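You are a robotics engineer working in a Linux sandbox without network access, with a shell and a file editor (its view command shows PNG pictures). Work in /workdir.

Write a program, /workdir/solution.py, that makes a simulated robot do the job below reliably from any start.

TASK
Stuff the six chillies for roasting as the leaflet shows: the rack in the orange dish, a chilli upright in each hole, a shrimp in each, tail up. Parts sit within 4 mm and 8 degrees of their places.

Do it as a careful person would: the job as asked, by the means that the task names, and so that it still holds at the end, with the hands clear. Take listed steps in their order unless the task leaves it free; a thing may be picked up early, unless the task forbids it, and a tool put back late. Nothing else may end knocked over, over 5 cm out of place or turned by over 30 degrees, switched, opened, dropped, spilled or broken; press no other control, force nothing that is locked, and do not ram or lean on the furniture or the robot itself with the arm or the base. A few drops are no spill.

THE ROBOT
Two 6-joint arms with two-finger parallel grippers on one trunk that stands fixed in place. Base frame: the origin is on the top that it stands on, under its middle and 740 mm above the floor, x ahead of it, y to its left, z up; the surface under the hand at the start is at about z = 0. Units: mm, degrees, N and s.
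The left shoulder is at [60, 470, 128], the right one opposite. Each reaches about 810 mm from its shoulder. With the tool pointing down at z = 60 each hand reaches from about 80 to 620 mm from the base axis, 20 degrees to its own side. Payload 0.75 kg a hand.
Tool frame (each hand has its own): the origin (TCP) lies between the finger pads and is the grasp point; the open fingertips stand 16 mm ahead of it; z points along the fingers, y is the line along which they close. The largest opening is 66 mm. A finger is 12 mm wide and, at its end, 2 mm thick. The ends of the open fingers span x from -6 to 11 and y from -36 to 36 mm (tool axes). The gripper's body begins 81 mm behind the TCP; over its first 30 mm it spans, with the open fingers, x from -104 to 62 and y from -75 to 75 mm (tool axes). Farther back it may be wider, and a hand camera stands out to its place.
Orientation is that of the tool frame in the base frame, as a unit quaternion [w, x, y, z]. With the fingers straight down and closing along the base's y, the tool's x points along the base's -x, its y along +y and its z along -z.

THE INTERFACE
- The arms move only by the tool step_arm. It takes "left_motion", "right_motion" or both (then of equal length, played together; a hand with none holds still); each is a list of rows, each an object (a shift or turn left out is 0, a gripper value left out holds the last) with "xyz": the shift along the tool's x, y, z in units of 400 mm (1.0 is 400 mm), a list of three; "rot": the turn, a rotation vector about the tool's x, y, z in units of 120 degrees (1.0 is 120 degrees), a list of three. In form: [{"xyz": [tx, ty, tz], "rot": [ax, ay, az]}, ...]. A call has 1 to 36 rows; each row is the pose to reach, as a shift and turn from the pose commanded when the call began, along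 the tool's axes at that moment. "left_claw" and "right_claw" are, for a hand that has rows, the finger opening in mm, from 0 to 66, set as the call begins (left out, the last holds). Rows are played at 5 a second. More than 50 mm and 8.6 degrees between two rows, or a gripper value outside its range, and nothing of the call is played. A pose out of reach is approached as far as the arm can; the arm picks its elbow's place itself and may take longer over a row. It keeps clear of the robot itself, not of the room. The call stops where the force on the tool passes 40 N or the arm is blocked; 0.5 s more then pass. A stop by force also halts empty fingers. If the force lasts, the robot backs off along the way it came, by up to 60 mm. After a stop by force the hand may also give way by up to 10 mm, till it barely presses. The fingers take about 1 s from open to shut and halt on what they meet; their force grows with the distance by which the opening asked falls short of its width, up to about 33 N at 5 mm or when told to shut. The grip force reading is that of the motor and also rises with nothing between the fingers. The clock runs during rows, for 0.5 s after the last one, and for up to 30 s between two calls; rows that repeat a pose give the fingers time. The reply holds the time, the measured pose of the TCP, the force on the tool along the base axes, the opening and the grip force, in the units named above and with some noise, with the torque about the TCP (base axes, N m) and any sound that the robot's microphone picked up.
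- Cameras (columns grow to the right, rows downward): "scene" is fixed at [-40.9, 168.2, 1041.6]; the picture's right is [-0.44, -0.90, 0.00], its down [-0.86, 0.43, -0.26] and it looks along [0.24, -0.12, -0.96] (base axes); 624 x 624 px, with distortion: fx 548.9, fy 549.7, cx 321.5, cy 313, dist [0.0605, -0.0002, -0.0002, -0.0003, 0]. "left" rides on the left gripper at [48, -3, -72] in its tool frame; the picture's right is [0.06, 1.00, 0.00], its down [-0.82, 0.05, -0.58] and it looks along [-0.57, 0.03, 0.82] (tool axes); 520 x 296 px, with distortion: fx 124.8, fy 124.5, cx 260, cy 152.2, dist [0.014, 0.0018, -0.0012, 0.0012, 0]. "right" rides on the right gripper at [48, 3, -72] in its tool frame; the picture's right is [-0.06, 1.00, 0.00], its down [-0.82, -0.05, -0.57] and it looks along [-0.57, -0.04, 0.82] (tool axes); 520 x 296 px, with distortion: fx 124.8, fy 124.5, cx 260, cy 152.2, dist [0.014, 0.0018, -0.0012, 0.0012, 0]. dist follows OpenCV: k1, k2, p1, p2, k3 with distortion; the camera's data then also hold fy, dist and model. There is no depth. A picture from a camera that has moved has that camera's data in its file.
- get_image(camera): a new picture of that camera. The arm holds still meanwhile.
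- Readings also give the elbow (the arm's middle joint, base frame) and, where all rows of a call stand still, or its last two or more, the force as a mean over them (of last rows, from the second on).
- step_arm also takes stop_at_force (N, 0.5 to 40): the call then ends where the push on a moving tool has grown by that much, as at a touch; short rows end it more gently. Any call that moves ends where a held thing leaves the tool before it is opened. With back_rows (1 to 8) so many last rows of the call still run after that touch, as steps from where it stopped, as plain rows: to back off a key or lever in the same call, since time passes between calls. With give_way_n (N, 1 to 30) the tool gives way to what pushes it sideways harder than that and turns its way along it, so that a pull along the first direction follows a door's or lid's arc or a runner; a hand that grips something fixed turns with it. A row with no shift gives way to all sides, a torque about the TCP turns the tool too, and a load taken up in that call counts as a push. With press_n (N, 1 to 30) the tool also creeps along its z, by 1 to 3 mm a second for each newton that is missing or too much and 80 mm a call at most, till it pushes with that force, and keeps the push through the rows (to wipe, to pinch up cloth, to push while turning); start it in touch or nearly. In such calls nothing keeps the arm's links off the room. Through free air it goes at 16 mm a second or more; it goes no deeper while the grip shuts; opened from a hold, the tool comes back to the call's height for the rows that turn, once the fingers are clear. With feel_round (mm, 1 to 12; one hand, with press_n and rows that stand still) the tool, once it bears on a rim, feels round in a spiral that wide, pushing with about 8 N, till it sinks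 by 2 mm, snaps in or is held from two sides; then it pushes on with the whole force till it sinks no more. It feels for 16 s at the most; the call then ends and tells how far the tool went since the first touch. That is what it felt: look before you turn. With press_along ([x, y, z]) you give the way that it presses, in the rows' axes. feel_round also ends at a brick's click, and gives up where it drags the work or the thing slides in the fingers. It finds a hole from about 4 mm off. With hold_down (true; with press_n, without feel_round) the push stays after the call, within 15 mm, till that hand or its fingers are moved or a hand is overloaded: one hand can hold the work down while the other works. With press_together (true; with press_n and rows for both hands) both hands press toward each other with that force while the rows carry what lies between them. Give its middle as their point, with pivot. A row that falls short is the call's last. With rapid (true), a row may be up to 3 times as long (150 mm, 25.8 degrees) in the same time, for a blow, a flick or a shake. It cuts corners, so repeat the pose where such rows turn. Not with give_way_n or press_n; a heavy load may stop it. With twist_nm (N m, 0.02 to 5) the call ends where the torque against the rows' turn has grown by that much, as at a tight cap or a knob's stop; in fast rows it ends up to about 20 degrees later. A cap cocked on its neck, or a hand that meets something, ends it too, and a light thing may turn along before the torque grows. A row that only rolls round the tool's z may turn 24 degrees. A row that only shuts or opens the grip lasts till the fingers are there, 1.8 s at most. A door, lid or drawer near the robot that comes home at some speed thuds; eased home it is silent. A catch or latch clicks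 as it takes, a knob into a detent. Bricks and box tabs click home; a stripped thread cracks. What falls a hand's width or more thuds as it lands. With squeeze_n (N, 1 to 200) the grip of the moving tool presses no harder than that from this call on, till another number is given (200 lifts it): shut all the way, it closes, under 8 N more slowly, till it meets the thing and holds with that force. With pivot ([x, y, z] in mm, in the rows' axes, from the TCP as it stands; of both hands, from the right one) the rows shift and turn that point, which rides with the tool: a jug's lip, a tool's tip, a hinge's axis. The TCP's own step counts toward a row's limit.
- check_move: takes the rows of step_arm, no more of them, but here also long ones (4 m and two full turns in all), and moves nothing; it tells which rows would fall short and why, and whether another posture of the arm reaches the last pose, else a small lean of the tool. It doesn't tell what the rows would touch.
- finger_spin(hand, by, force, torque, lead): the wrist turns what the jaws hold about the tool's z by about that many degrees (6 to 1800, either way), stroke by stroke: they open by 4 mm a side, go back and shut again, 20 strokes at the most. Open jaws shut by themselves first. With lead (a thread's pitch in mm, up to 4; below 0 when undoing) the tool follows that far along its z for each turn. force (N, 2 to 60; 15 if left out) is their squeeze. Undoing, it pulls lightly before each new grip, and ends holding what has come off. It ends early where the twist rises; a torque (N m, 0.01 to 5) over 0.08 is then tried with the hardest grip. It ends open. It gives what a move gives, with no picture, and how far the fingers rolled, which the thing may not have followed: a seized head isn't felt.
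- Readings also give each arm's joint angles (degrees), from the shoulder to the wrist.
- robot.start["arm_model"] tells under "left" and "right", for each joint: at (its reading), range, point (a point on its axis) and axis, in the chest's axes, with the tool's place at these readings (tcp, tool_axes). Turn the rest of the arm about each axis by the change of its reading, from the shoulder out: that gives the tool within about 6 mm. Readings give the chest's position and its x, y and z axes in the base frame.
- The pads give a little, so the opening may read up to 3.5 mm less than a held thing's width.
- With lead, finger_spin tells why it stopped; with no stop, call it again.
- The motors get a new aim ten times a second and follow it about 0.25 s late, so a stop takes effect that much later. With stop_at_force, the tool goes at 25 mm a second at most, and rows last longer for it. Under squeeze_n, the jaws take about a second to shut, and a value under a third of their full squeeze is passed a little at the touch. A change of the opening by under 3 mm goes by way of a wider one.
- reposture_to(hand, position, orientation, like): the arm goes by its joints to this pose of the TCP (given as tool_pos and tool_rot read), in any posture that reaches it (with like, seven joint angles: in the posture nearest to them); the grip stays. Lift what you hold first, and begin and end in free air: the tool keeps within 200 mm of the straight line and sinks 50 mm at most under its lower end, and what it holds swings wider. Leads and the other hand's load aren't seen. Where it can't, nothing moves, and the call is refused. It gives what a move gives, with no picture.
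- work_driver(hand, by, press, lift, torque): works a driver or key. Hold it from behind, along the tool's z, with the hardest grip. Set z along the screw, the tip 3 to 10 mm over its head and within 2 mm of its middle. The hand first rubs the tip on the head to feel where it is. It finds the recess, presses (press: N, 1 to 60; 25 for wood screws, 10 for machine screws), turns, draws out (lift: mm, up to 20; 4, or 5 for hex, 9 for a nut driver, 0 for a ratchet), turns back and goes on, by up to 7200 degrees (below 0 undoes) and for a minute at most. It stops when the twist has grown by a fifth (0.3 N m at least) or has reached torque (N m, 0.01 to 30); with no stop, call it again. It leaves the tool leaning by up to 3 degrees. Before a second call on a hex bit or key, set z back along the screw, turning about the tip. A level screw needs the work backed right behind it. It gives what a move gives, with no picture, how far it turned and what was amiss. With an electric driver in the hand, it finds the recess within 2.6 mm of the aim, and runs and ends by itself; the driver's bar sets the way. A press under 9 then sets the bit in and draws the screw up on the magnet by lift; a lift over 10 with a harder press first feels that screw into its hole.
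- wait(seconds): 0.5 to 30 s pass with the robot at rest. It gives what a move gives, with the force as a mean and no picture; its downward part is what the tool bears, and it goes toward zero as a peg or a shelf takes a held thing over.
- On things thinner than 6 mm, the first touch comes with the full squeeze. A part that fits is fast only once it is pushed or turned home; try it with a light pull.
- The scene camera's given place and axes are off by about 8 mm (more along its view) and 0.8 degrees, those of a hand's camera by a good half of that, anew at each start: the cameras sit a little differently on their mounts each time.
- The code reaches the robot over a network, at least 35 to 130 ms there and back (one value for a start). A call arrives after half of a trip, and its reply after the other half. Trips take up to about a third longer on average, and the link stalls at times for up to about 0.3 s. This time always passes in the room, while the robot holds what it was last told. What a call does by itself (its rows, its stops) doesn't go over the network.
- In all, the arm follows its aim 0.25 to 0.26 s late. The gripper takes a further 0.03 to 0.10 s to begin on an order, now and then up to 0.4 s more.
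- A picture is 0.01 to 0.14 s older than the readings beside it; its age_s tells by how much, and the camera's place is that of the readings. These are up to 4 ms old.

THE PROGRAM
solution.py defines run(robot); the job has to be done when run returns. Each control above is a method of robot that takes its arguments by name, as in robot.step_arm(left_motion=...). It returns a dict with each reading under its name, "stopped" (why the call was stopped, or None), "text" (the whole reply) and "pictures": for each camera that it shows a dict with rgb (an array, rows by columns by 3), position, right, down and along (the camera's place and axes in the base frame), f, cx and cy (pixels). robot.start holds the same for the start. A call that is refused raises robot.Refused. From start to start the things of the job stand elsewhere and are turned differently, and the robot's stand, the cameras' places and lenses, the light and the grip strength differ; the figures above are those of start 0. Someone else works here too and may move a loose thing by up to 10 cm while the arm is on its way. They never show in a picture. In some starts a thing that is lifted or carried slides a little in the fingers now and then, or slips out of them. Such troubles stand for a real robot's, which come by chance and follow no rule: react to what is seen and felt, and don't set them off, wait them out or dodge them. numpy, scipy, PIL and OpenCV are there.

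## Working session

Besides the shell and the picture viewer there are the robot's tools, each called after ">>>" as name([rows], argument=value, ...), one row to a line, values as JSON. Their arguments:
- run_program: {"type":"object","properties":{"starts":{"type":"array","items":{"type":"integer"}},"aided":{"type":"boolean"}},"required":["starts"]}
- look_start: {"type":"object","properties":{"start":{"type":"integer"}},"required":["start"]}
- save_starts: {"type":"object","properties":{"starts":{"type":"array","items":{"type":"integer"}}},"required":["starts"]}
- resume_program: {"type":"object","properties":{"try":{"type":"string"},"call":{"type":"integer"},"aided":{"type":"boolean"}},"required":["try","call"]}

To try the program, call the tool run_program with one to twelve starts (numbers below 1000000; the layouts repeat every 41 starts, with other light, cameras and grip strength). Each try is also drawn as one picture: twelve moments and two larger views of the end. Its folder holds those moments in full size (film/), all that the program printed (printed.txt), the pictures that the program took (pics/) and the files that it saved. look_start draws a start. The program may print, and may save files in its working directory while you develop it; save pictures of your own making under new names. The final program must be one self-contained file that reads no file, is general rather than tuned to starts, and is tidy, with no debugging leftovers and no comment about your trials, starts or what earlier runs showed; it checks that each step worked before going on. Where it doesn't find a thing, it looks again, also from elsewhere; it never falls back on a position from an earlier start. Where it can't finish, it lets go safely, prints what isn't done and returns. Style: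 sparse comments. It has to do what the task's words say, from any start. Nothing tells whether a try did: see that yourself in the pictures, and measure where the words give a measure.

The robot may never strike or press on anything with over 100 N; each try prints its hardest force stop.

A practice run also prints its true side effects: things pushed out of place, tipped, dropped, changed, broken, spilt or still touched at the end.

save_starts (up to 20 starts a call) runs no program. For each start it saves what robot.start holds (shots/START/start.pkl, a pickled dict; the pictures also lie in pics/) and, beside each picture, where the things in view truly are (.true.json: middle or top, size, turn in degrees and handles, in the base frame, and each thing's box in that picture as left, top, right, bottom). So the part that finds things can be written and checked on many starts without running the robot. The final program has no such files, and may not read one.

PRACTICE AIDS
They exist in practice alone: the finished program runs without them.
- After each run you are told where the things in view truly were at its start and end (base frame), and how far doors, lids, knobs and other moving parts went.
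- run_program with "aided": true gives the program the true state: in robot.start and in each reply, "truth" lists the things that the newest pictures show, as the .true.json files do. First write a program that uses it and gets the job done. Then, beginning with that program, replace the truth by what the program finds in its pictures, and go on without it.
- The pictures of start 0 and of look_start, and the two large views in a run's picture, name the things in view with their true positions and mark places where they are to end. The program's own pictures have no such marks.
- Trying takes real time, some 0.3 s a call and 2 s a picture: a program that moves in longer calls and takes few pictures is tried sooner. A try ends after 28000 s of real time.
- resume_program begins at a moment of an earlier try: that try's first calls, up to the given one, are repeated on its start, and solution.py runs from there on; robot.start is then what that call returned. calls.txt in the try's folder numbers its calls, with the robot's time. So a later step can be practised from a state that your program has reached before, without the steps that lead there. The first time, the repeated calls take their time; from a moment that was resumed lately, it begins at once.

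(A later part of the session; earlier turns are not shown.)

```bash
cd /workdir; cat src/arm.py src/room.py; cat dev/hooks.py; cat dev/snap.py; cat dev/y9.py
```

```text
# -------------------------------------------------------------------- arms

ROW_MM, ROW_DEG = 42.0, 7.5


class Lag:
    """How far each joint rests from its command: sag and friction, learnt on the way."""

    def __init__(self):
        self.gain = np.array([[0, 0, 0.15, 0], [0, -0.13, 0.25, 0.08], [0, -0.13, 0.22, 0.07],
                              [0, -0.7, 0.15, 0], [0, -0.5, 0.18, 0], [0, 0, 0.22, 0]], float)
        spread = np.array([[0.2, 0, 0.08, 0], [0.3, 0.05, 0.15, 0.03], [0.3, 0.05, 0.15, 0.03],
                           [0.3, 0.4, 0.08, 0], [0.3, 0.4, 0.08, 0], [0.3, 0, 0.1, 0]])
        self.cov = np.array([np.diag(s ** 2) for s in spread])

    @staticmethod
    def terms(load, way):
        return np.stack([np.ones(6), load, way, way * np.abs(load)], 1)

    def predict(self, load, way):
        return (self.terms(load, way) * self.gain).sum(1)

    def learn(self, load, way, seen, moved):
        f = self.terms(load, way)
        self.cov[:, 0, 0] += 0.04 ** 2
        stuck = (seen - self.predict(load, way)) * way > 0
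        for j in np.flatnonzero(moved | stuck):
            k = self.cov[j] @ f[j] / (f[j] @ self.cov[j] @ f[j] + 0.15 ** 2)
            self.gain[j] += k * np.clip(seen[j] - f[j] @ self.gain[j], -0.8, 0.8)
            self.cov[j] -= np.outer(k, f[j] @ self.cov[j])


MOUNTS = {"left": pose(rot([-28.08, -26.41, 83.61]), [47.5, -2.85, -71.05]),
          "right": pose(rot([-26.85, -28.52, 90.22]), [47.45, 2.75, -71.75])}

# What the readings don't know: joint zeros, the foot's place and tilt, flex, the camera's seat.
ZEROS, FOOT, TILT, FLEX, SEAT = slice(0, 6), slice(6, 9), slice(9, 11), slice(11, 15), slice(15, 21)
ERROR_SPREAD = np.array([1.5, 1, 1, 4, 1.5, 3.5, 3, 3, 1.2, 0.4, 0.4, 0.04, 0.06, 0.35, 0.35, 0.3, 0.3, 0.3, 3, 3, 6])


def twist(x):
    return pose(rot(x[:3]), x[3:6])


def turn_columns(C, ways, points):
    """The camera's motion, in its own axes, per degree of turn about these lines."""
    return np.vstack([(ways @ C[:3, :3]).T, np.radians(np.cross(ways, C[:3, 3] - points) @ C[:3, :3]).T])


def shift_columns(C):
    return np.vstack([np.zeros((3, 3)), C[:3, :3].T])


class Arm:
    """Joint angles are the motors' readings; poses are true ones, as far as `error` is known."""

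    def __init__(self, robot, side):
        self.robot, self.side, self.chain = robot, side, Chain(side)
        self.error = np.zeros(21)
        self.lag = Lag()
        self.held, self.load = None, 0.0
        self.take(robot.start)
        self.forget_command()

    def take(self, reply):
        side = self.side
        self.reply = reply
        read = pose(Rotation.from_quat(np.roll(reply[side + "_tool_rot"], -1)).as_matrix(), reply[side + "_tool_pos"])
        self.q = self.chain.nearest(read, np.delete(reply[side + "_joint angles"], 2))
        self.opening, self.squeeze = reply[side + "_opening"], reply[side + "_finger_force"]
        self.force = np.array(reply[side + "_force"])

    def forget_command(self):
        self.way = np.zeros(6)
        self.command = self.chain.forward(self.q + self.lag.predict(self.chain.weight(self.q, self.load), self.way))

    def foot(self, error):
        R, ground = rot(np.r_[error[TILT], 0]), self.chain.shoulder * [1, 1, 0]
        return pose(R, ground + error[FOOT] - R @ ground)

    def bent(self, q, error):
        return q + error[ZEROS] + np.r_[0, error[FLEX], 0] * self.chain.weight(q)

    def tool(self, q, error=None):
        error = self.error if error is None else error
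        return self.foot(error) @ self.chain.forward(self.bent(q, error))

    @property
    def T(self):
        return self.tool(self.q)

    @property
    def mount(self):
        return MOUNTS[self.side] @ twist(self.error[SEAT])

    def camera(self, q, error):
        """The camera's pose, and how it moves with each entry of `error`."""
        C = self.tool(q, error) @ MOUNTS[self.side] @ twist(error[SEAT])
        F = self.foot(error)
        ways, points = self.chain.axes(self.bent(q, error))
        joints = turn_columns(C, ways @ F[:3, :3].T, apply(F, points))
        tilt = turn_columns(C, np.eye(3)[:2], self.chain.shoulder * [1, 1, 0])
        return C, np.hstack([joints, shift_columns(C), tilt, (joints * self.chain.weight(q))[:, 1:5], np.eye(6)])

    def solve(self, T, margin=6.0):
        """Readings that give this pose, with the wrist bent the usual way; None if there are none."""
        q = self.chain.solve(inv(self.foot(self.error)) @ T)
        if q is None:
            return None
        q = 2 * q - self.bent(q, self.error)
        return q if np.all(q > LIMITS[:, 0] + margin) and np.all(q < LIMITS[:, 1] - margin) else None

    def play(self, poses, **options):
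        rows = []
        for P in poses:
            D = inv(self.command) @ P
            rows.append({"xyz": (D[:3, 3] / 400).tolist(), "rot": (rotvec(D[:3, :3]) / 120).tolist()})
        self.take(self.robot.step_arm(**{self.side + "_motion": rows}, **options))
        self.command = poses[-1]
        if self.reply["stopped"]:
            self.forget_command()
        return not self.reply["stopped"]

    def follow(self, path, free=True, rest=1, **options):
        """Go through these joint angles, leading each joint by its lag. False if the arm was stopped."""
        begin, last, way = self.q, self.q, self.way
        before, poses = self.chain.nearest(self.command, self.q), []
        for q in path:
            going = np.abs(q - last) > 0.06
            way, last = np.where(going, np.sign(q - last), way), np.where(going, q, last)
            aim = q + self.lag.predict(self.chain.weight(q, self.load), way)
            if len(path) == 1 and np.abs(q - begin).max() < 2:
                onward = np.where(way == self.way, before + 1.2 * (q - begin), aim)
                aim = np.where(going, onward, before)
            poses += self.rows_between(before, aim)
            before = aim
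        poses += poses[-1:] * rest
        for i in range(0, len(poses), 36):
            if not self.play(poses[i:i + 36], **options):
                return False
        self.way = way
        if free:
            self.lag.learn(self.chain.weight(self.q, self.load), way, before - self.q, (self.q - begin) * way > 0.1)
        return True

    def rows_between(self, a, b):
        n = max(1, int(np.ceil(np.abs(b - a).max() / 9)))
        while True:
            poses = [self.chain.forward(a + (b - a) * i / n) for i in range(n + 1)]
            worst = np.max([np.divide(gap(A, B), (ROW_MM, ROW_DEG)) for A, B in zip(poses, poses[1:])])
            if worst <= 1:
                return poses[1:]
            n = max(n + 1, int(n * worst))

    def line(self, T, step=15.0, start=None):
        """Joint angles along a straight line to T; None if a part of it is out of reach."""
        start = self.T if start is None else start
        mm, deg = gap(start, T)
        n = int(max(1, np.ceil(mm / step), np.ceil(deg / 6)))
        path = [self.solve(blend(start, T, (i + 1) / n), 1.0) for i in range(n)]
        return None if any(q is None for q in path) else path

    def settle(self, T, within=1.5, point=(0, 0, 0)):
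        """Close in on a pose, judged at a point of the tool. The outer joints, which stick least, make up small misses."""
        def miss():
            now = self.T
            return np.r_[apply(T, point) - apply(now, point), rotvec(T[:3, :3] @ now[:3, :3].T)]

        for slack in (1, 1, 1.2, 1.6, 2, 2.4):
            mm, deg = np.linalg.norm(miss().reshape(2, 3), axis=1)
            if mm < slack * within and deg < slack * 1.5 or mm > 2.5 and self.force @ unit(miss()[:3]) < -12:
                break
            ways, points = self.chain.axes(self.q)
            J = np.vstack([np.radians(np.cross(ways, apply(self.T, point) - points)).T, ways.T])
            J = J * ([1, 1, 1, 1, 1, 1] if mm > 4 or deg > 1.5 else [0, 0, 1, 1, 1, 1])
            if not self.follow([self.q + np.linalg.solve(J.T @ J + 0.05 * np.eye(6), J.T @ miss())]):
                return False
        return True

    def grip(self, opening, squeeze=200, rows=4):
        self.play([self.command] * rows, squeeze_n=squeeze, **{self.side + "_claw": opening})
        return self.opening


# --------------------------------------------------------------- clearance

def finger_points(opening):
    back = np.array([0, 6, 12, 19, 26, 34, 42, 52, 62, 74, 86, 97.0])
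    lo, hi = -0.7 - 0.37 * back, 9.5 + 0.2 * back
    inner, outer = 0.1 * back, 1.5 + 0.41 * back
    ring = [np.c_[lo + (hi - lo) * u, opening / 2 + y, 16 - back] for u in (0, 0.5, 1) for y in (inner, outer)]
    one = np.vstack(ring)
    return np.vstack([one, one * [1, -1, 1]])


HAND_BALLS = np.array(
    [[x, y, -97, 17] for x in (-20, 12) for y in (-50, -25, 0, 25, 50)]
    + [[x, y, z, 15] for x, z in ((-92, -108), (-72, -100), (-80, -122), (-48, -112)) for y in (-10, 10)]
    + [[48, 0, -72, 17], [40, 0, -92, 15], [0, 0, -130, 38], [0, 0, -165, 35], [0, 0, -200, 42]], float)


FINGERS = len(finger_points(0))


def hand_balls(opening):
    return np.vstack([np.c_[finger_points(opening), np.zeros(FINGERS)], HAND_BALLS])


def arm_balls(arm, q, balls):
    elbow, wrist, T = arm.chain.frames(q + arm.error[ZEROS])
    F = arm.foot(arm.error)
    T = F @ T
    fore = wrist + (elbow - wrist) * np.linspace(0.15, 1, 6)[:, None]
    return np.vstack([np.c_[apply(T, balls[:, :3]), balls[:, 3]], np.c_[fore, np.full(6, 42.0)]])


def shaded(eye, pts, balls, both_ways=False):
    """Which points have one of these balls between them and the eye."""
    rays, spots = unit(pts - eye), balls[:, :3] - eye
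    along = rays @ spots.T
    hit = (spots * spots).sum(1) - along ** 2 < np.maximum(balls[:, 3], 0) ** 2
    return (hit & (both_ways | (along < np.linalg.norm(pts - eye, axis=1)[:, None]))).any(axis=1)


def placed(T, balls, margin=0.0):
    return np.c_[apply(T, balls[:, :3]), balls[:, 3] + margin]


class Room:
    """Boxes, balls and round posts that stand in the way of a hand or of a line of sight."""

    def __init__(self):
        self.boxes, self.posts, self.balls = [], [], np.zeros((0, 4))

    def box(self, T, low, high):
        low, high = np.asarray(low, float), np.asarray(high, float)
        self.boxes.append((inv(T), (low + high) / 2, (high - low) / 2))

    def add(self, balls):
        self.balls = np.vstack([self.balls, balls])

    def gaps(self, balls):
        pts = balls[:, :3]
        d = pts[:, 2].copy()
        beyond = [np.abs(apply(Ti, pts) - middle) - half for Ti, middle, half in self.boxes]
        beyond += [np.c_[np.hypot(pts[:, 0] - x, pts[:, 1] - y) - radius, pts[:, 2] - top] for x, y, radius, top in self.posts]
        for e in beyond:
            d = np.minimum(d, np.linalg.norm(np.maximum(e, 0), axis=1) + np.minimum(e.max(axis=1), 0))
        if len(self.balls):
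            d = np.minimum(d, (cdist(pts, self.balls[:, :3]) - self.balls[:, 3]).min(axis=1))
        return d - balls[:, 3]

    def hides(self, eye, pts):
        hidden = shaded(eye, pts, self.balls + [0, 0, 0, 2])
        for Ti, middle, half in self.boxes:
            start = apply(Ti, eye) - middle
            ray = apply(Ti, pts) - middle - start + 1e-9
            a, b = (-half - start) / ray, (half - start) / ray
            enter, leave = np.minimum(a, b).max(axis=1), np.maximum(a, b).min(axis=1)
            hidden |= (enter < leave) & (enter > 0) & (enter < 1)
        return hidden

# ---- dev hooks
import pickle, time, traceback
np.set_printoptions(precision=1, suppress=True, linewidth=220)
LIMIT=1100; LOG=[]; TR=[]; STATE={'truth':None,'t':0,'depth':0}
TN={'dish':'roasting dish','rack':'chilli rack','chilli board':'chilli board','shrimp board':'shrimp board'}
def note(*a):
    TR.append(f"{len(LOG)-1:4d} {STATE['t']:5.0f}s "+' '*STATE['depth']+' '.join(str(x) for x in a))
def strip(d):
    d=dict(d)
    if d.get('pictures'): d['pictures']={k:{a:b for a,b in p.items() if a!='rgb'} for k,p in d['pictures'].items()}
    return d
class Rec:
    def __init__(s,r): s.r=r; s.start=r.start; s.Refused=r.Refused; LOG.append(('start',None,strip(r.start)))
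    def __getattr__(s,n):
        def f(**k):
            if len(LOG)>LIMIT: raise RuntimeError('call limit')
            try: d=getattr(s.r,n)(**k)
            except s.Refused as e:
                LOG.append((n,k,{'refused':str(e)})); note('REFUSED',n,e); raise
            LOG.append((n,k,strip(d))); STATE['t']=d.get('t',STATE['t'])
            if n=='get_image': STATE['truth']=d.get('truth')
            if d.get('stopped'): note('STOPPED',d['stopped'])
            for line in d['text'].split('\n'):
                if any(w in line for w in('sound','heard','thud','short','click')) and n!='check_move': note('TEXT',line[:200])
            return d
        return f
def show(x):
    if isinstance(x,Arm): return x.side
    if isinstance(x,Part): return f'<{x.kind.name} {x.hole} {(x.kind.centre(x.T) if isinstance(x.kind,Food) else x.T[:3,3])}>'
    if isinstance(x,(Food,Rack)): return x.name
    if isinstance(x,Plan): return f'Plan({x.score:.0f},{show(x.arm)},{show(x.part)}'+(',wall' if getattr(x.how,'aside',0) else '')+')'
    if isinstance(x,Fit): return f'Fit(n{x.count},q{x.quality:.2f})'
    if isinstance(x,(bool,int,str,type(None),np.bool_)): return str(x)
    if isinstance(x,float): return f'{x:.2f}'
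    if isinstance(x,np.ndarray): return str(x) if x.ndim==1 else f'@{x[:3,3]}'
    return '_'
def traced(cls,name,before=True,after=None):
    if not hasattr(cls,name): return
    f=getattr(cls,name)
    def g(self,*a,**k):
        if before: note(name,*[show(x) for x in a])
        STATE['depth']+=1; t0=time.process_time()
        try: r=f(self,*a,**k)
        except Setback as e:
            note('SETBACK in',name,e); raise
        finally: STATE['depth']-=1
        if after: after(self,r,time.process_time()-t0,*a)
        return r
    setattr(cls,name,g)
def true_centre(part): return apply(part.T,(0,0,36) if part.kind is CHILLI else (18,0,32))
def versus(part):
    if part.kind is RACK: ts=[t for t in STATE['truth'] or [] if t['name']==TN['rack']]; c=apply(part.T,[0,0,35])
    else: ts=[t for t in STATE['truth'] or [] if part.kind.name in t['name'] and t['name'][0] in 'hw']; c=true_centre(part)
    if not ts: return f'{c}'
    t=min(ts,key=lambda t:np.linalg.norm(c-t['centre']))
    return f"{c} err {c-t['centre']} tilt {angle(part.T[:3,2],UP):.1f}/{t['tilt']} yaw {bearing(part.T[:3,0]):.0f}/{t['yaw']}"
SNAPS={}
def carrier_name(J,p):
    c=p.carrier
    for a in J.arms:
        if a.held is p: return a.side
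    return c.args[0] if isinstance(c,partial) else None
def hold_index(p): return None if p.hold is None else -1 if p.hold is p.kind.top else p.kind.sides.index(p.hold)
def state_of(J):
    W=J.world
    return dict(x=W.x.copy(),P=W.P.copy(),stance=dict(W.stance),fallen=J.fallen,known=set(W.known),leaflet=J.leaflet.copy(),charted=J.charted,seated=J.seated,doubted=set(J.doubted),
        arms=[(a.q.copy(),a.opening,a in J.parked,a.command.copy(),a.way.copy(),a.lag.gain.copy(),a.lag.cov.copy(),a.load) for a in J.arms],
        parts=[('tab' if p.kind is TAB else p.kind.name,p.hole,p.local.copy(),carrier_name(J,p),hold_index(p)) for p in J.parts],truth=STATE['truth'],
        done=[(p.kind.name,p.hole) for p in J.kept if p in J.parts],drift=J.drift.copy(),unchecked=set(J.unchecked))
def load_state(J,s):
    W=J.world; W.keep(s['x'].copy(),s['P'].astype(float)); W.stance=dict(s['stance']) if 'stance' in s else {n:pose(None,[0,0,h]) for n,h in s['height'].items()}; J.fallen=s.get('fallen',False); W.known=set(s['known'])
    J.leaflet,J.charted,J.seated,J.doubted,J.unchecked=s['leaflet'],s['charted'],s['seated'],set(s['doubted']),set(s['unchecked'])
    K={'tab':TAB,'rack':RACK,'chilli':CHILLI,'shrimp':SHRIMP}; J.drift=s.get('drift',pose())
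    for a,(q,o,p,c,w,g,cov,load) in zip(J.arms,s['arms']):
        a.q,a.opening,a.command,a.way,a.lag.gain,a.lag.cov,a.load=q,o,c,w,g.copy(),cov.copy(),load
        if p: J.parked.add(a)
    for kn,hole,local,car,hi in s['parts']:
        arm=next((a for a in J.arms if a.side==car),None)
        p=Part(K[kn],(lambda a=arm:a.T) if arm else J.carrier(car),pose()); p.local=local; p.hole=hole; J.parts.append(p)
        p.hold=None if hi is None else p.kind.top if hi==-1 else p.kind.sides[hi]
        if arm: arm.held=p
        if (kn,hole) in s['done']: J.kept.add(p)
    J.truth=s['truth']
def snap(J,view):
    s=state_of(J); s['P']=s['P'].astype('f4'); s['view']=(view.arm.side,view.q.copy(),view.C.copy(),set(view.shown)); SNAPS[len(LOG)-1]=s
MARKS={}
def after_look(J,view,dt,arm):
    snap(J,view)
    o=[]
    for n in sorted(view.shown):
        t=[t for t in STATE['truth'] or [] if t['name']==TN[n]]; x=J.world.x[SPOTS[n]]
        o.append(n[:2]+(str(np.r_[x[:2]-t[0]['centre'][:2],wrap(x[2]-t[0]['yaw'],180)]) if t else ''))
    note('look',arm.side,arm.T[:3,3],*o,'DOUBT' if J.doubted else '',*J.doubted,f'{dt:.1f}s')

def truth_of(J,hole,T=None):
    T=T or STATE['truth']
    if not T: return ''
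    r=[t for t in T if t['name']=='chilli rack']
    if r: STATE['rack']=r[0]
    rack=STATE['rack']; a=np.radians(rack['yaw']); X=np.array([np.cos(a),np.sin(a)]); X*=np.sign(-X[1]); Y=np.array([-X[1],X[0]])
    s=1 if hole<3 else -1; H=np.array(rack['centre'][:2])+HOLES[hole][0]*X+HOLES[hole][1]*Y; o=''
    for t in T:
        c=np.array(t['centre'])
        if t['name'][0]=='h' and np.linalg.norm(c[:2]-H)<12: o+=f" C t{t['tilt']} z{c[2]:.0f}"
    for t in T:
        c=np.array(t['centre']); w=np.radians(t['yaw'])
        if t['name'][0]=='w' and np.linalg.norm(c[:2]-20*np.array([np.cos(w),np.sin(w)])-H)<20:
            spin=(t['yaw']-np.degrees(np.arctan2(*(s*Y)[::-1]))+180)%360-180
            o+=f" | S t{t['tilt']} spin{spin:.0f} out{(c[:2]-H)@Y*s-18:.1f} sd{(c[:2]-H)@X:.1f} z{c[2]:.0f}"
    return o

def est(J,hole):
    c,s=J.standing(CHILLI,hole),J.standing(SHRIMP,hole)
    if c is None: return 'empty'
    o=f"C{J.posture(c)[0][:2]}"
    if s: R=inv(c.T)@s.T; o+=f" S{J.posture(s)[0]} c{J.posture(s)[1]} r{rotvec(R[:3,:3])[1]:.1f} h{R[:3,3]-[0,0,33.5]}"
    return o
def rk():
    T=STATE['truth'] or []; r,d=[next((t for t in T if t['name']==n),None) for n in('chilli rack','roasting dish')]
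    return f"R{r['centre'][0]-d['centre'][0]:.0f},{r['centre'][1]-d['centre'][1]:.0f},{(r['yaw']-d['yaw']+90)%180-90:.0f}" if r and d else 'R?'
def hook():
    def marked(name):
        f=getattr(Job,name)
        def g(J,*a):
            MARKS[len(LOG)-1]=state_of(J); return f(J,*a)
        setattr(Job,name,g)
    for n in 'fetch inspect nestle straighten seat_rack'.split(): marked(n)
    for n in 'survey locate search lift_rack bring_rack lower_rack seat_rack fetch lay_down deliver stand inspect regrip straighten nudge_rack nestle release lift_out fill recover close_on withdraw lose set_down set_right audit peer confirm'.split(): traced(Job,n)
    traced(Job,'look',False,after_look)
    traced(Job,'admit',False,lambda J,r,dt,v,n: r and note('admit',n,J.world.x[SPOTS[n]],f'{dt:.1f}s'))
    for n in 'plan_rack plan_fetch plan_regrip plan_rest'.split(): traced(Job,n,False,lambda J,r,dt,*a,n=n:note(n,show(r),f'{dt:.1f}s'))
    traced(Job,'is_crooked',False,lambda J,r,dt,p,*a:p.kind is SHRIMP and note('crooked',p.hole,p.kind.name,r,*J.posture(p)))
    traced(Job,'best_stop',False,lambda J,r,dt,*a: J.holder() and note('best_stop',r))
    global fit
    real_fit=fit
    def fit(outline,guess,*a,**k):
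        r=real_fit(outline,guess,*a,**k); STATE.setdefault('fits',[]).append(f'n{r.count},q{r.quality:.2f},{gap(r.T,guess)[0]:.0f}mm,{gap(r.T,guess)[1]:.0f}d'); return r
    def fits(): return ' '.join(STATE.pop('fits',[]))
    traced(Job,'measure_held',False,lambda J,r,dt,*v: note('held',r,versus(v[0].arm.held),fits()))
    traced(Job,'review',False,lambda J,r,dt,v,food,*a: note('review',food.name,J.count(food),*([versus(a[0])] if a and a[0] is not None else []),fits(),f'{dt:.1f}s'))
    def mis(J,r,dt):
        T=STATE['truth'] or []; a,b=[next((t['centre'][:2] for t in T if t['name']==TN[n]),[np.nan]*2) for n in('rack','dish')]
        note('misfit',show(float(r)),J.world.x[SPOTS['rack']]-J.world.x[SPOTS['dish']],'true',np.subtract(a,b),fits()); note('#misfit',show(float(r)),rk())
    traced(Job,'rack_misfit',False,mis)
    def insp(J,r,dt,hole):
        note('fits',fits()); note('#insp',hole,rk(),truth_of(J,hole),'||',est(J,hole))
        for food in(CHILLI,SHRIMP):
            p=J.standing(food,hole)
            if p: note('stands',food.name,versus(p),'posture',*J.posture(p))
    traced(Job,'inspect',False,insp)
    traced(Job,'sight_mouth',False,lambda J,r,dt,arm,hole: note('#mouth',hole,rk(),truth_of(J,hole),'||',r,fits(),'rack' in J.views[arm].shown))
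    traced(Job,'reach',False,lambda J,r,dt,arm,T,*a: note('reach',T[:3,3],'miss',r,'F',np.array(arm.reply[arm.side+'_force']),'o',arm.opening))
    traced(Job,'travel',False,lambda J,r,dt,arm,q: note('travel',arm.side,q.round(),f'{dt:.1f}s'))
    traced(Arm,'grip',False,lambda A,r,dt,*a: note('grip',*a,'->',r))
hook()
real_run=run
def run(robot):
    try: real_run(Rec(robot))
    except Exception: print(traceback.format_exc()[-1200:]); note(traceback.format_exc())
    finally:
        pickle.dump(LOG,open('log.pkl','wb')); pickle.dump(SNAPS,open('snaps.pkl','wb')); pickle.dump(MARKS,open('marks.pkl','wb')); open('trace.txt','w').write('\n'.join(TR)+'\n')
        print('calls',len(LOG),'t',STATE['t'])
import os; os.environ['PARTS']='kin arm room vision shapes world food plan bench job'
exec(open('/workdir/dev/lib2.py').read()); cv2.setNumThreads(1)
from pics import picfiles,rundir
from functools import lru_cache
@lru_cache(4)
def loaded(name):
    d=rundir(name); return pickle.load(open(d+'/log.pkl','rb')),pickle.load(open(d+'/snaps.pkl','rb')),picfiles(d)
_h=open('/workdir/dev/hooks.py').read(); exec(_h[_h.index('def load_state'):_h.index('def snap(')])
def restore(name,call):
    """The Job as it stood right after this look, and the view."""
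    L,S,F=loaded(name); J=Job(Fake(L[0][2])); load_state(J,S[call])
    return J,view_at(J,name,call)
def view_at(J,name,call):
    L,S,F=loaded(name); side,q,C,shown=S[call]['view']; arm=next(a for a in J.arms if a.side==side)
    keep=arm.q,arm.opening; arm.q,arm.opening=S[call]['arms'][J.arms.index(arm)][:2]
    v=View(arm,dict(L[call][2]['pictures'][side],rgb=cv2.imread(F[call])[...,::-1])); v.C,v.shown=C,shown; arm.q,arm.opening=keep
    J.views[arm]=v
    return v
def overlay(view,kind,T,s=3,col=(255,0,0),im=None):
    im=big(view,s) if im is None else im
    e,_=kind.outline(apply(inv(T),view.C[:3,3])); return dots(im,view.pixels(apply(T,e[:,0])),s,col)
exec(open('/workdir/dev/snap.py').read())
ims=[]
for a in sys.argv[1:]:
    name,call=a.split(':'); call=int(call); J,v=restore(name,call); hole=[int(l.split()[3]) for l in open(rundir(name)+'/trace.txt') if l.split()[:1]==[str(call)] and '#mouth' in l][0]
    c=J.standing(CHILLI,hole); T=J.berth(CHILLI,hole); e,_=CHILLI.outline(apply(inv(T),v.C[:3,3])); P=apply(T,e[:,0]); px=v.pixels(P)
    ok=v.clear(px,2)&~J.room(v.arm,[c]).hides(v.C[:3,3],P)
    im=big(v,5); im=dots(im,px[ok],5,(255,0,0)); im=dots(im,px[~ok],5,(0,0,255)); m=(v.pixels(apply(T,[0,0,72]))*5).astype(int)
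    im=cv2.copyMakeBorder(im,250,250,265,265,cv2.BORDER_CONSTANT); ims.append(im[m[1]:m[1]+500,m[0]:m[0]+530])
cv2.imwrite('/tmp/o.png',np.vstack([np.hstack(ims[i:i+3]) for i in range(0,len(ims),3)]))
```

```bash
cd /workdir; for r in 027_start4 027_start6; do echo == $r; grep -E '#insp|nestle|#misfit|SETBACK' runs/$r/trace.txt | cut -c1-190 | head -70; done
```

```text
== 027_start4
  90   163s  #misfit 0.95 R-1,-1,0
 116   201s  #insp 2 R-1,-1,-1  C t5 z40 || C[ 1.9 -4.5] aim [0. 0.]
 141   244s  #insp 1 R-1,-1,-1  C t0 z40 || C[0.4 1.6] aim [0. 0.]
 164   288s  #insp 0 R-1,-1,-1  C t2 z40 || C[-0.1 -1.1] aim [0. 0.]
 184   324s  #insp 5 R-1,-1,-1  C t5 z40 || C[-1.1 -4.2] aim [0. 0.]
 208   366s  #insp 4 R-1,-1,-1  C t5 z40 || C[-1.2 -4.6] aim [0. 0.]
 235   413s  #insp 3 R-2,-1,0  C t5 z40 || C[ 2.6 -4.1] aim [0. 0.]
 241   428s  #misfit 2.44 R-2,-1,0
 269   476s  #insp 0 R-2,-1,0  C t0 z40 | S t12 spin-10 out3.1 sd-0.7 z71 || C[-0.4  0.4] S[-11.3  -0.8 -10. ] c[3.2 1.8 0.7] r-1.2 h[ 2.4 -1.5  0.7] aim [0. 0.]
 294   521s  #insp 1 R-2,-1,0  C t0 z40 | S t10 spin-6 out3.8 sd-1.6 z70 || C[-0.7  0.5] S[-10.5   1.1  -7.2] c[4.1 1.9 0.6] r0.7 h[ 2.1 -1.7  1.3] aim [0. 0.]
 317   567s  #insp 2 R-2,-1,0  C t2 z40 | S t16 spin7 out-1.9 sd-8.3 z73 || C[-2.7 -0.6] S[-12.3 -10.7   5.6] c[-1.8  8.3  4.1] r-10.2 h[ 3.9 -0.7  2.2] aim [0. 0.]
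 341   610s  #insp 3 R-2,-1,0  C t5 z40 | S t15 spin147 out-40.3 sd6.3 z69 || C[ 1.6 -6.9] S[ -9.3 -16.1 146.2] c[-41.2   6.   -0.1] r-11.4 h[-2.7  1.7  2.2] aim [0. 0.]
 341   610s  nestle 3
 362   657s  #insp 3 R-2,-1,0  C t1 z40 | S t6 spin0 out5.3 sd-1.4 z68 || C[-0.1  1.6] S[1.4 7.4 0.6] c[ 5.7 -1.1 -1.2] r5.8 h[ 0.5 -0.6  1.4] aim [0. 0.]
 385   701s  #insp 4 R-2,-1,0  C t4 z40 | S t11 spin133 out-37.3 sd12.3 z69 || C[-1.1 -5.2] S[ -8.4  -9.8 133.3] c[-37.4  12.   -0.9] r-8.5 h[-2.4  1.3  0.9] aim [0. 0.]
 385   701s  nestle 4
 406   747s  #insp 4 R-2,-1,0  C t0 z40 | S t4 spin0 out5.0 sd0.8 z69 || C[-0.4  0.6] S[1.5 3.3 0.2] c[ 5.4  1.5 -0.4] r2.7 h[2.5 2.3 0.7] aim [0. 0.]
 430   794s  #insp 5 R-2,-1,0  C t4 z40 | S t7 spin-138 out-35.3 sd-15.7 z68 || C[ 1.1 -5.9] S[   5.1    6.4 -138.2] c[-35.8 -16.9  -1.7] r7.7 h[-3.7 -1.6  0.6] aim [0. 0.]
 430   794s  nestle 5
 464   862s  #insp 5 R-1,-2,1  C t4 z40 | S t4 spin0 out1.2 sd-0.8 z71 || C[ 0.1 -4.2] S[ 4.2 -4.2  0.9] c[1.  1.4 2.3] r-0.0 h[2.8 3.5 0.9] aim [0. 0.]
 470   878s  #misfit 2.52 R-1,-2,1
 490   917s  #misfit 1.07 R0,0,0
 494   923s  #insp 0 R0,0,0  C t3 z40 | S t14 spin-9 out3.9 sd-1.9 z69 || C[-1.7  1.4] S[-13.    5.4  -9.7] c[ 4.6  0.5 -1.4] r4.1 h[ 0.2 -3.3  0.8] aim [0. 0.]
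 498   932s  #insp 1 R0,0,0  C t4 z40 | S t14 spin-7 out4.3 sd-3.8 z68 || C[-2.8  1.9] S[-12.5   5.3  -5.8] c[ 4.6  3.  -1.2] r3.6 h[ 0.3 -2.1  1.1] aim [0. 0.]
 502   941s  #insp 2 R0,0,0  C t5 z40 | S t15 spin9 out3.8 sd-10.5 z69 || C[-3.4  2.5] S[-13.6  -1.4  10.3] c[ 3.5  9.2 -2.1] r-4.1 h[ 4.  -1.7 -1.2] aim [0. 0.]
 506   950s  #insp 3 R0,0,0  C t4 z40 | S t8 spin1 out4.7 sd-3.6 z68 || C[ 3.4 -0.8] S[3.5 6.2 0.5] c[ 4.3 -3.8 -1.7] r7.0 h[ 0.  -1.7  0.5] aim [0. 0.]
 510   959s  #insp 4 R0,0,0  C t4 z40 | S t10 spin0 out5.0 sd-4.3 z69 || C[ 3.5 -0.6] S[ 6.9  1.3 -1.8] c[ 4.6 -4.7 -1. ] r1.9 h[ 3.   0.1 -0.4] aim [0. 0.]
 514   968s  #insp 5 R0,0,0  C t4 z40 | S t8 spin1 out4.1 sd-4.2 z69 || C[ 3.6 -0.9] S[5.4 2.  0.5] c[ 3.7 -4.6  0.2] r2.9 h[ 1.7 -1.4  1.1] aim [0. 0.]
 514   968s  nestle 0
 538  1011s   #insp 0 R-2,1,1  C t1 z40 | S t9 spin7 out5.5 sd-3.1 z68 || C[0.7 1.5] S[-2.6  8.1  8.5] c[ 5.2  3.7 -2.5] r6.6 h[ 0.1 -0.6  0.5] aim [0. 0.]
 538  1011s  nestle 0
 564  1056s   #insp 0 R-2,1,1  C t0 z40 | S t4 spin0 out5.3 sd1.0 z69 || C[0.7 1.6] S[1.  3.9 0.1] c[ 5.6 -0.6 -1.1] r2.3 h[ 2.3 -0.   0.3] aim [-0.6  0. ]
 564  1056s  nestle 0
 584  1093s   #insp 0 R-3,1,2  C t6 z40 | S t6 spin0 out-3.3 sd-0.5 z72 || C[ 0.6 -7.2] S[-0.  -5.   0.7] c[-3.4  0.   1.8] r2.2 h[-0.8 -0.1  0.5] aim [-1.2  0. ]
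 584  1093s  nestle 1
 612  1138s   #insp 1 R-5,1,0  C t2 z40 | S t9 spin0 out5.7 sd-2.0 z67 || C[0.5 1. ] S[-0.2  9.5 -0.5] c[ 5.   0.5 -2.5] r8.5 h[-1.2  0.5  0.9] aim [0. 0.]
 612  1138s  nestle 1
 640  1185s   #insp 1 R-5,1,0  C t0 z40 | S t6 spin1 out6.2 sd-0.1 z68 || C[0.7 1.3] S[-0.   6.   0.5] c[ 5.8  0.5 -1. ] r4.7 h[1.4 0.4 1.1] aim [-0.6  0. ]
 640  1185s  nestle 1
 665  1226s   #insp 1 R-5,1,0  C t6 z40 | S t6 spin0 out-3.5 sd-2.1 z72 || C[ 0.1 -6.8] S[-0.2 -5.9 -0.2] c[-2.4  1.8  2.3] r0.9 h[0.7 1.7 0.6] aim [-1.2  0. ]
 665  1226s  nestle 2
 691  1275s   #insp 2 R-6,1,0  C t4 z40 | S t4 spin14 out-2.2 sd-5.2 z71 || C[-0.6 -4.8] S[-0.4 -4.7 14.1] c[-3.4  5.5  1.4] r0.1 h[-0.8  1.2  0.2] aim [0. 0.]
 691  1275s   nestle 2
 715  1316s   #insp 2 R-6,1,0  C t0 z40 | S t7 spin-1 out5.5 sd2.4 z68 || C[0.6 1.4] S[ 1.2  7.8 -0.2] c[ 5.9 -1.1 -1.7] r6.4 h[ 0.6 -0.3  1.1] aim [0. 0.]
 715  1316s  nestle 2
 741  1359s   #insp 2 R-5,1,0  C t6 z40 | S t6 spin1 out-3.9 sd1.3 z72 || C[ 0.9 -6.9] S[ 1.4 -7.8  1.2] c[-4.9 -1.2  1.4] r-1.0 h[-0.8 -0.6 -0.6] aim [-0.6  0. ]
 741  1359s  nestle 2
 765  1400s   #insp 2 R-5,1,0  C t1 z40 | S t6 spin0 out6.1 sd0.2 z68 || C[0.6 2.2] S[0.8 6.3 0.5] c[ 6.2  0.4 -1.3] r4.1 h[1.5 0.7 0.9] aim [2.  0.5]
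 765  1400s  nestle 3
 785  1434s   #insp 3 R-5,1,0  C t0 z40 | S t8 spin-3 out5.3 sd-1.4 z68 || C[-0.3  1.6] S[-0.3  8.  -3.8] c[ 5.7 -1.6 -1.5] r6.4 h[ 0.3 -0.4  1.3] aim [0. 0.]
 785  1434s  nestle 3
 806  1469s   #insp 3 R-5,1,0  C t6 z40 | S t6 spin0 out-2.2 sd0.1 z72 || C[-0.4 -7.4] S[-1.6 -6.3  0.7] c[-2.1  0.1  2.9] r1.1 h[ 1.4 -1.1  1. ] aim [-0.6  0. ]
 806  1469s  nestle 3
 829  1507s   #insp 3 R-5,1,0  C t2 z40 | S t2 spin-1 out3.7 sd1.3 z70 || C[-1.7 -1.8] S[-1.1  1.1 -1.1] c[3.4 1.  0.5] r2.9 h[2.  0.5 0.8] aim [0.1 0.1]
 829  1507s  nestle 4
 852  1544s   #insp 4 R-5,1,0  C t2 z40 | S t12 spin-4 out5.2 sd-0.2 z66 || C[-1.   1.3] S[-1.8  9.  -5.6] c[ 4.8 -0.7 -3.3] r7.8 h[-1.1  0.3 -0.2] aim [0. 0.]
 852  1544s  nestle 4
 873  1579s   #insp 4 R-5,1,0  C t6 z40 | S t6 spin4 out-4.5 sd1.9 z72 || C[-0.1 -7.8] S[-1.2 -7.3  2.2] c[-3.7  1.5  2.5] r0.5 h[0.3 0.1 0.5] aim [-0.6  0. ]
 873  1579s  nestle 4
 892  1612s   #insp 4 R-5,1,0  C t0 z40 | S t1 spin1 out4.0 sd0.6 z70 || C[-0.4  0.4] S[2.5 0.4 1.3] c[4.7 1.3 0.6] r0.0 h[3.4 2.2 0.8] aim [ 1.5 -0.9]
 892  1612s  nestle 5
 918  1656s   #insp 5 R-4,1,0  C t3 z40 | S t9 spin-4 out5.9 sd-2.8 z67 || C[1.2 1.9] S[ 0.1  6.7 -4.7] c[ 5.8 -3.6 -2.1] r4.8 h[ 1.1 -1.8  0.3] aim [0. 0.]
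 918  1656s  nestle 5
 946  1702s   #insp 5 R-4,1,0  C t6 z40 | S t6 spin0 out-3.0 sd0.4 z72 || C[ 0.6 -6.3] S[ 2.6 -5.7  0.6] c[-1.7  0.4  3.1] r0.6 h[1.4 1.8 1.4] aim [-0.6  0. ]
 946  1702s  nestle 5
 972  1747s   #insp 5 R-4,1,1  C t3 z40 | S t1 spin-1 out2.5 sd-2.6 z70 || C[ 1.  -3.1] S[ 2.5 -2.9 -0.6] c[ 2.3 -1.6  1.7] r0.2 h[3.3 0.1 0.7] aim [ 0.2 -0.2]
 978  1764s  #misfit 4.53 R-4,1,1
 998  1804s  #misfit 1.60 R-1,0,-1
1002  1810s  #insp 0 R-1,0,-1  C t6 z40 | S t15 spin0 out7.6 sd0.3 z65 || C[0.3 5.4] S[ 1.7 15.4  1. ] c[ 7.   0.9 -4.6] r10.0 h[-2.4  1.3  1.2] aim [ 0.8 -0.4]
1006  1819s  #insp 1 R-1,0,-1  C t6 z40 | S t15 spin0 out6.9 sd-2.2 z65 || C[-0.2  5.4] S[ 0.1 15.6  0.9] c[ 7.   2.1 -4.6] r10.2 h[-2.6  1.7  1.2] aim [-0.1 -1.6]
== 027_start6
  83   155s  #misfit 1.95 R0,-2,0
 106   195s  #insp 2 R0,-2,0  C t0 z40 || C[0.4 1.7] aim [0. 0.]
 127   236s  #insp 1 R0,-2,0  C t1 z40 || C[0.8 1.1] aim [0. 0.]
 147   273s  #insp 0 R0,-2,0  C t4 z40 || C[ 1.4 -3.8] aim [0. 0.]
 174   317s  #insp 5 R0,-2,0  C t0 z40 || C[-1.1  1. ] aim [0. 0.]
 197   360s  #insp 4 R0,-2,0  C t6 z40 || C[-0.4 -5.9] aim [0. 0.]
 218   399s  #insp 3 R0,-2,0  C t4 z40 || C[-1.4 -4.2] aim [0. 0.]
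 224   415s  #misfit 2.00 R0,-2,0
 252   464s  #insp 0 R0,-2,0  C t2 z40 | S t12 spin8 out3.9 sd-7.9 z69 || C[-2.5  0.7] S[-11.6  -1.9   8.1] c[ 4.6  8.  -0.7] r-2.8 h[ 5.2 -1.1 -0.3] aim [0. 0.]
 274   505s  #insp 1 R0,-2,0  C t1 z40 | S t13 spin-3 out2.9 sd-3.9 z71 || C[-0.9  0.7] S[-13.8  -2.5  -7.1] c[2.9 3.  2.9] r-3.1 h[ 2.8 -2.7  2.8] aim [0. 0.]
 297   546s  #insp 2 R0,-2,0  C t1 z40 | S t13 spin3 out2.9 sd-6.9 z70 || C[-2.4  0.3] S[-12.8  -1.9   1.7] c[2.9 6.8 1.3] r-2.2 h[ 3.  -1.2  1.6] aim [0. 0.]
 323   594s  #insp 3 R0,-3,0  C t5 z40 | S t15 spin142 out-39.1 sd7.1 z69 || C[ 2.5 -5.7] S[ -7.9 -19.4 139.6] c[-38.7   7.1  -0.6] r-13.8 h[-1.2  2.6  0.9] aim [0. 0.]
 323   594s  nestle 3
 348   642s  #insp 3 R1,-2,0  C t0 z40 | S t5 spin1 out6.0 sd0.9 z69 || C[-0.7  1. ] S[2.6 3.2 1.1] c[ 5.8  1.  -0.7] r2.2 h[2.9 2.  0.5] aim [0. 0.]
 371   686s  #insp 4 R1,-2,0  C t5 z40 | S t13 spin142 out-39.2 sd13.1 z67 || C[-0.3 -6.5] S[-18.7  -6.9 141.3] c[-39.2  12.1  -3. ] r-4.5 h[0.8 1.3 1.8] aim [0. 0.]
 371   686s  nestle 4
 394   733s  #insp 4 R1,-2,0  C t0 z40 | S t7 spin0 out6.0 sd0.9 z68 || C[-0.4  1.1] S[-0.4  7.4 -0.3] c[ 5.7  0.3 -1.6] r6.3 h[0.6 0.1 1. ] aim [0. 0.]
 422   777s  #insp 5 R1,-2,0  C t3 z40 | S t13 spin-151 out-32.7 sd-15.7 z70 || C[ 4.6 -2.6] S[  -5.    15.7 -150.3] c[-33.4 -16.2   0.3] r10.6 h[-3.9 -1.2  1.1] aim [0. 0.]
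 422   777s  nestle 5
 448   831s  #insp 5 R1,-2,0  C t4 z40 | S t4 spin0 out1.1 sd-4.2 z70 || C[ 4.  -3.4] S[ 3.9 -4.4 -1.3] c[ 0.6 -5.2  1.6] r-1.1 h[ 2.5 -2.2  0.4] aim [0. 0.]
 454   848s  #misfit 2.29 R1,-2,0
 478   888s  #misfit 0.68 R0,0,0
 482   894s  #insp 0 R0,0,0  C t5 z40 | S t15 spin9 out4.9 sd-8.9 z68 || C[-3.6  2. ] S[-12.9   5.1  10.7] c[ 5.1  8.8 -2.5] r2.7 h[ 2.1 -2.1  0.3] aim [0. 0.]
 486   903s  #insp 1 R0,0,0  C t4 z40 | S t14 spin-3 out4.9 sd-3.9 z69 || C[-2.6  0.9] S[-13.2   2.5  -1.7] c[ 4.6  4.  -0.5] r1.7 h[ 2. -3.  1.] aim [0. 0.]
 490   912s  #insp 2 R0,0,0  C t5 z40 | S t15 spin6 out2.8 sd-8.9 z69 || C[-4.8 -0.2] S[-14.2  -1.1   6.8] c[ 2.3  8.2 -1.6] r-1.2 h[ 2.5 -2.1 -0.8] aim [0. 0.]
 494   922s  #insp 3 R0,0,0  C t3 z40 | S t9 spin3 out5.0 sd-2.1 z68 || C[1.6 1.4] S[3.6 7.8 2.7] c[ 5.8 -1.5 -2.1] r6.4 h[ 0.4 -0.4  0.7] aim [0. 0.]
 498   932s  #insp 4 R0,0,0  C t3 z40 | S t10 spin1 out6.1 sd-3.1 z67 || C[1.6 2.2] S[ 3.8  6.2 -0.9] c[ 6.  -2.9 -2.2] r3.9 h[ 1.5 -0.3  0. ] aim [0. 0.]
 504   944s  #insp 5 R0,0,0  C t6 z40 | S t9 spin1 out3.1 sd-7.1 z69 || C[ 6.2 -0.3] S[10.4  2.1  1.4] c[ 3.3 -5.5 -0.9] r2.5 h[1.1 0.4 0.2] aim [0. 0.]
 504   944s  nestle 0
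 526   981s   #insp 0 R0,0,0  C t6 z40 | S t6 spin-1 out-1.0 sd0.2 z72 || C[ 0.6 -6.1] S[-0.  -3.9 -0.6] c[-2.2 -0.5  1.7] r2.3 h[-0.3 -0.3  0.6] aim [0. 0.]
 526   981s  nestle 1
 551  1022s   #insp 1 R0,0,0  C t5 z40 | S t5 spin0 out-1.0 sd-0.8 z72 || C[-0.6 -5.8] S[-1.2 -6.3  0.2] c[-2.2  0.3  1.7] r-0.4 h[ 0.9 -0.6 -0.2] aim [0. 0.]
 551  1022s  nestle 2
 576  1063s   #insp 2 R-1,0,-1  C t0 z40 | S t5 spin13 out3.8 sd-5.7 z69 || C[-0.   0.2] S[ 0.1  3.6 13. ] c[ 2.9  5.7 -1.3] r3.3 h[ 0.4  1.5 -0.1] aim [0. 0.]
 576  1063s   nestle 2
 598  1102s   #insp 2 R-1,0,-1  C t0 z40 | S t7 spin-4 out6.1 sd2.2 z68 || C[0.6 1. ] S[-0.5  7.3 -4.3] c[ 5.7 -2.5 -1.7] r6.2 h[ 0.7 -1.2  0.8] aim [0. 0.]
 598  1102s  nestle 2
 620  1140s   #insp 2 R-1,0,-1  C t6 z40 | S t6 spin0 out-3.0 sd-0.5 z72 || C[ 0.1 -7.3] S[-0.4 -5.  -0.4] c[-2.6  0.5  2.1] r2.3 h[-0.   0.4  0.7] aim [-0.6  0. ]
 620  1140s  nestle 2
 642  1175s   #insp 2 R-1,0,-1  C t0 z40 | S t5 spin0 out6.0 sd0.2 z69 || C[-0.   1.5] S[-1.   6.2 -0.7] c[ 5.6 -1.  -0.9] r4.6 h[ 1.1 -1.2  1.2] aim [ 0.8 -0.4]
 642  1175s  nestle 3
 664  1210s   #insp 3 R-1,0,-1  C t1 z40 | S t8 spin2 out6.0 sd1.8 z68 || C[-0.1  1.3] S[3.6 7.8 2.6] c[ 6.   2.3 -1.7] r6.5 h[0.6 3.3 1.1] aim [0. 0.]
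 664  1210s  nestle 3
 684  1244s   #insp 3 R-1,0,-1  C t4 z40 | S t4 spin-1 out-0.9 sd-1.4 z71 || C[ 0.3 -4.8] S[ 0.1 -3.6  0. ] c[-0.2 -1.   2.5] r1.2 h[ 1.4 -0.9  1.3] aim [-0.6  0. ]
 684  1244s  nestle 4
 705  1279s   #insp 4 R0,0,-1  C t6 z40 | S t3 spin-1 out1.0 sd0.7 z70 || C[-0.4 -6.6] S[ 2.5  0.9 -1.2] c[0.8 0.2 1.2] r7.5 h[0.1 1.9 1.5] aim [0. 0.]
 705  1279s  nestle 5
 726  1313s   #insp 5 R0,0,-1  C t4 z40 | S t1 spin-2 out2.0 sd-0.3 z70 || C[-0.9 -5.2] S[ 0.8 -1.8 -2.4] c[ 1.3 -0.1  1. ] r3.4 h[1.9 1.  0.4] aim [0. 0.]
 732  1330s  #misfit 1.84 R0,0,-1
 736  1336s  #insp 0 R0,0,-1  C t1 z40 | S t5 spin0 out6.1 sd1.1 z68 || C[1.1 1.8] S[1.7 5.9 0.1] c[ 6.2 -0.9 -1.3] r4.2 h[1.8 0.1 0.8] aim [0.9 0.3]
 740  1346s  #insp 1 R0,0,-1  C t1 z40 | S t4 spin1 out5.0 sd0.2 z69 || C[0.4 1.7] S[-1.   4.6  0.8] c[ 5.7 -0.8 -0.8] r2.8 h[ 2.1 -1.6  0.8] aim [ 1.  -0.3]
 744  1355s  #insp 2 R0,0,-1  C t1 z40 | S t6 spin0 out6.0 sd0.2 z68 || C[0.3 2.3] S[ 0.5  6.6 -0.2] c[ 6.5 -0.5 -1.2] r4.2 h[ 1.7 -0.2  1.1] aim [ 0.2 -0.4]
 748  1364s  #insp 3 R0,0,-1  C t3 z40 | S t3 spin-1 out1.1 sd-1.4 z71 || C[ 0.4 -3.3] S[-1.3 -3.5 -1.9] c[ 0.9 -1.7  1.8] r-0.2 h[ 2.2 -1.9  0.7] aim [-0.9  1. ]
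 752  1374s  #insp 4 R0,0,-1  C t5 z40 | S t8 spin-1 out2.1 sd-3.3 z70 || C[ 2.3 -4.9] S[ 6.4  1.9 -2.4] c[ 1.8 -3.3  0.3] r6.7 h[0.4 1.3 1.1] aim [-0.6  0. ]
 756  1383s  #insp 5 R0,0,-1  C t4 z40 | S t1 spin-2 out2.0 sd-0.3 z70 || C[-0.9 -5.2] S[-1.6  0.1 -3. ] c[ 1.4 -0.6  0.8] r5.4 h[ 0.9 -0.6  0.7] aim [-1.6  0.3]
 756  1383s  nestle 0
 778  1422s   #insp 0 R0,0,-1  C t2 z40 | S t2 spin0 out2.1 sd1.3 z71 || C[ 0.7 -1.3] S[-0.2 -2.1  0.1] c[ 1.8 -1.8  0.4] r-0.8 h[ 2.1 -1.9 -0.3] aim [0.9 0.3]
 778  1422s  nestle 1
 805  1466s   #insp 1 R0,0,-1  C t0 z40 | S t7 spin1 out6.0 sd-0.9 z68 || C[0.1 1.6] S[0.2 7.4 0.5] c[ 6.2  0.5 -1.6] r5.9 h[1.  0.5 1. ] aim [ 1.  -0.3]
 805  1466s  nestle 1
 828  1506s   #insp 1 R0,0,-1  C t0 z40 | S t4 spin0 out5.1 sd1.2 z69 || C[0.4 1.6] S[0.6 4.5 0.1] c[ 5.8 -1.2 -0.8] r2.9 h[ 2.2 -0.9  0.7] aim [ 0.4 -0.3]
 828  1506s  nestle 1
 851  1548s   #insp 1 R0,0,-1  C t3 z40 | S t3 spin0 out1.1 sd2.3 z71 || C[ 1.4 -2.6] S[ 0.4 -3.1 -0.3] c[-0.1 -2.4  0.7] r-0.5 h[ 0.8 -1.9 -0.2] aim [-0.2 -0.3]
 851  1548s  nestle 2
 876  1589s   #insp 2 R0,-1,-1  C t5 z40 | S t5 spin0 out-1.0 sd-0.6 z71 || C[ 0.5 -4.7] S[ 0.4 -3.3  0. ] c[-0.9 -0.3  1.7] r1.4 h[ 0.5 -0.   0.7] aim [ 0.2 -0.4]
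 876  1589s  nestle 4
 900  1626s   #insp 4 R0,-1,-1  C t2 z40 | S t8 spin-1 out6.0 sd-0.1 z68 || C[0.3 1.5] S[-0.3  6.7 -1.2] c[ 5.9  1.  -2. ] r5.2 h[1.1 1.2 0.4] aim [-0.6  0. ]
 900  1626s  nestle 4
 926  1665s   #insp 4 R0,-1,-1  C t5 z40 | S t5 spin1 out-2.0 sd0.6 z72 || C[-0.3 -5.9] S[-2.2 -5.7 -0.7] c[-1.7  0.2  2.2] r0.2 h[ 1.2 -0.9  0.5] aim [-1.2  0. ]
 932  1682s  #misfit 1.53 R0,-1,-1
```

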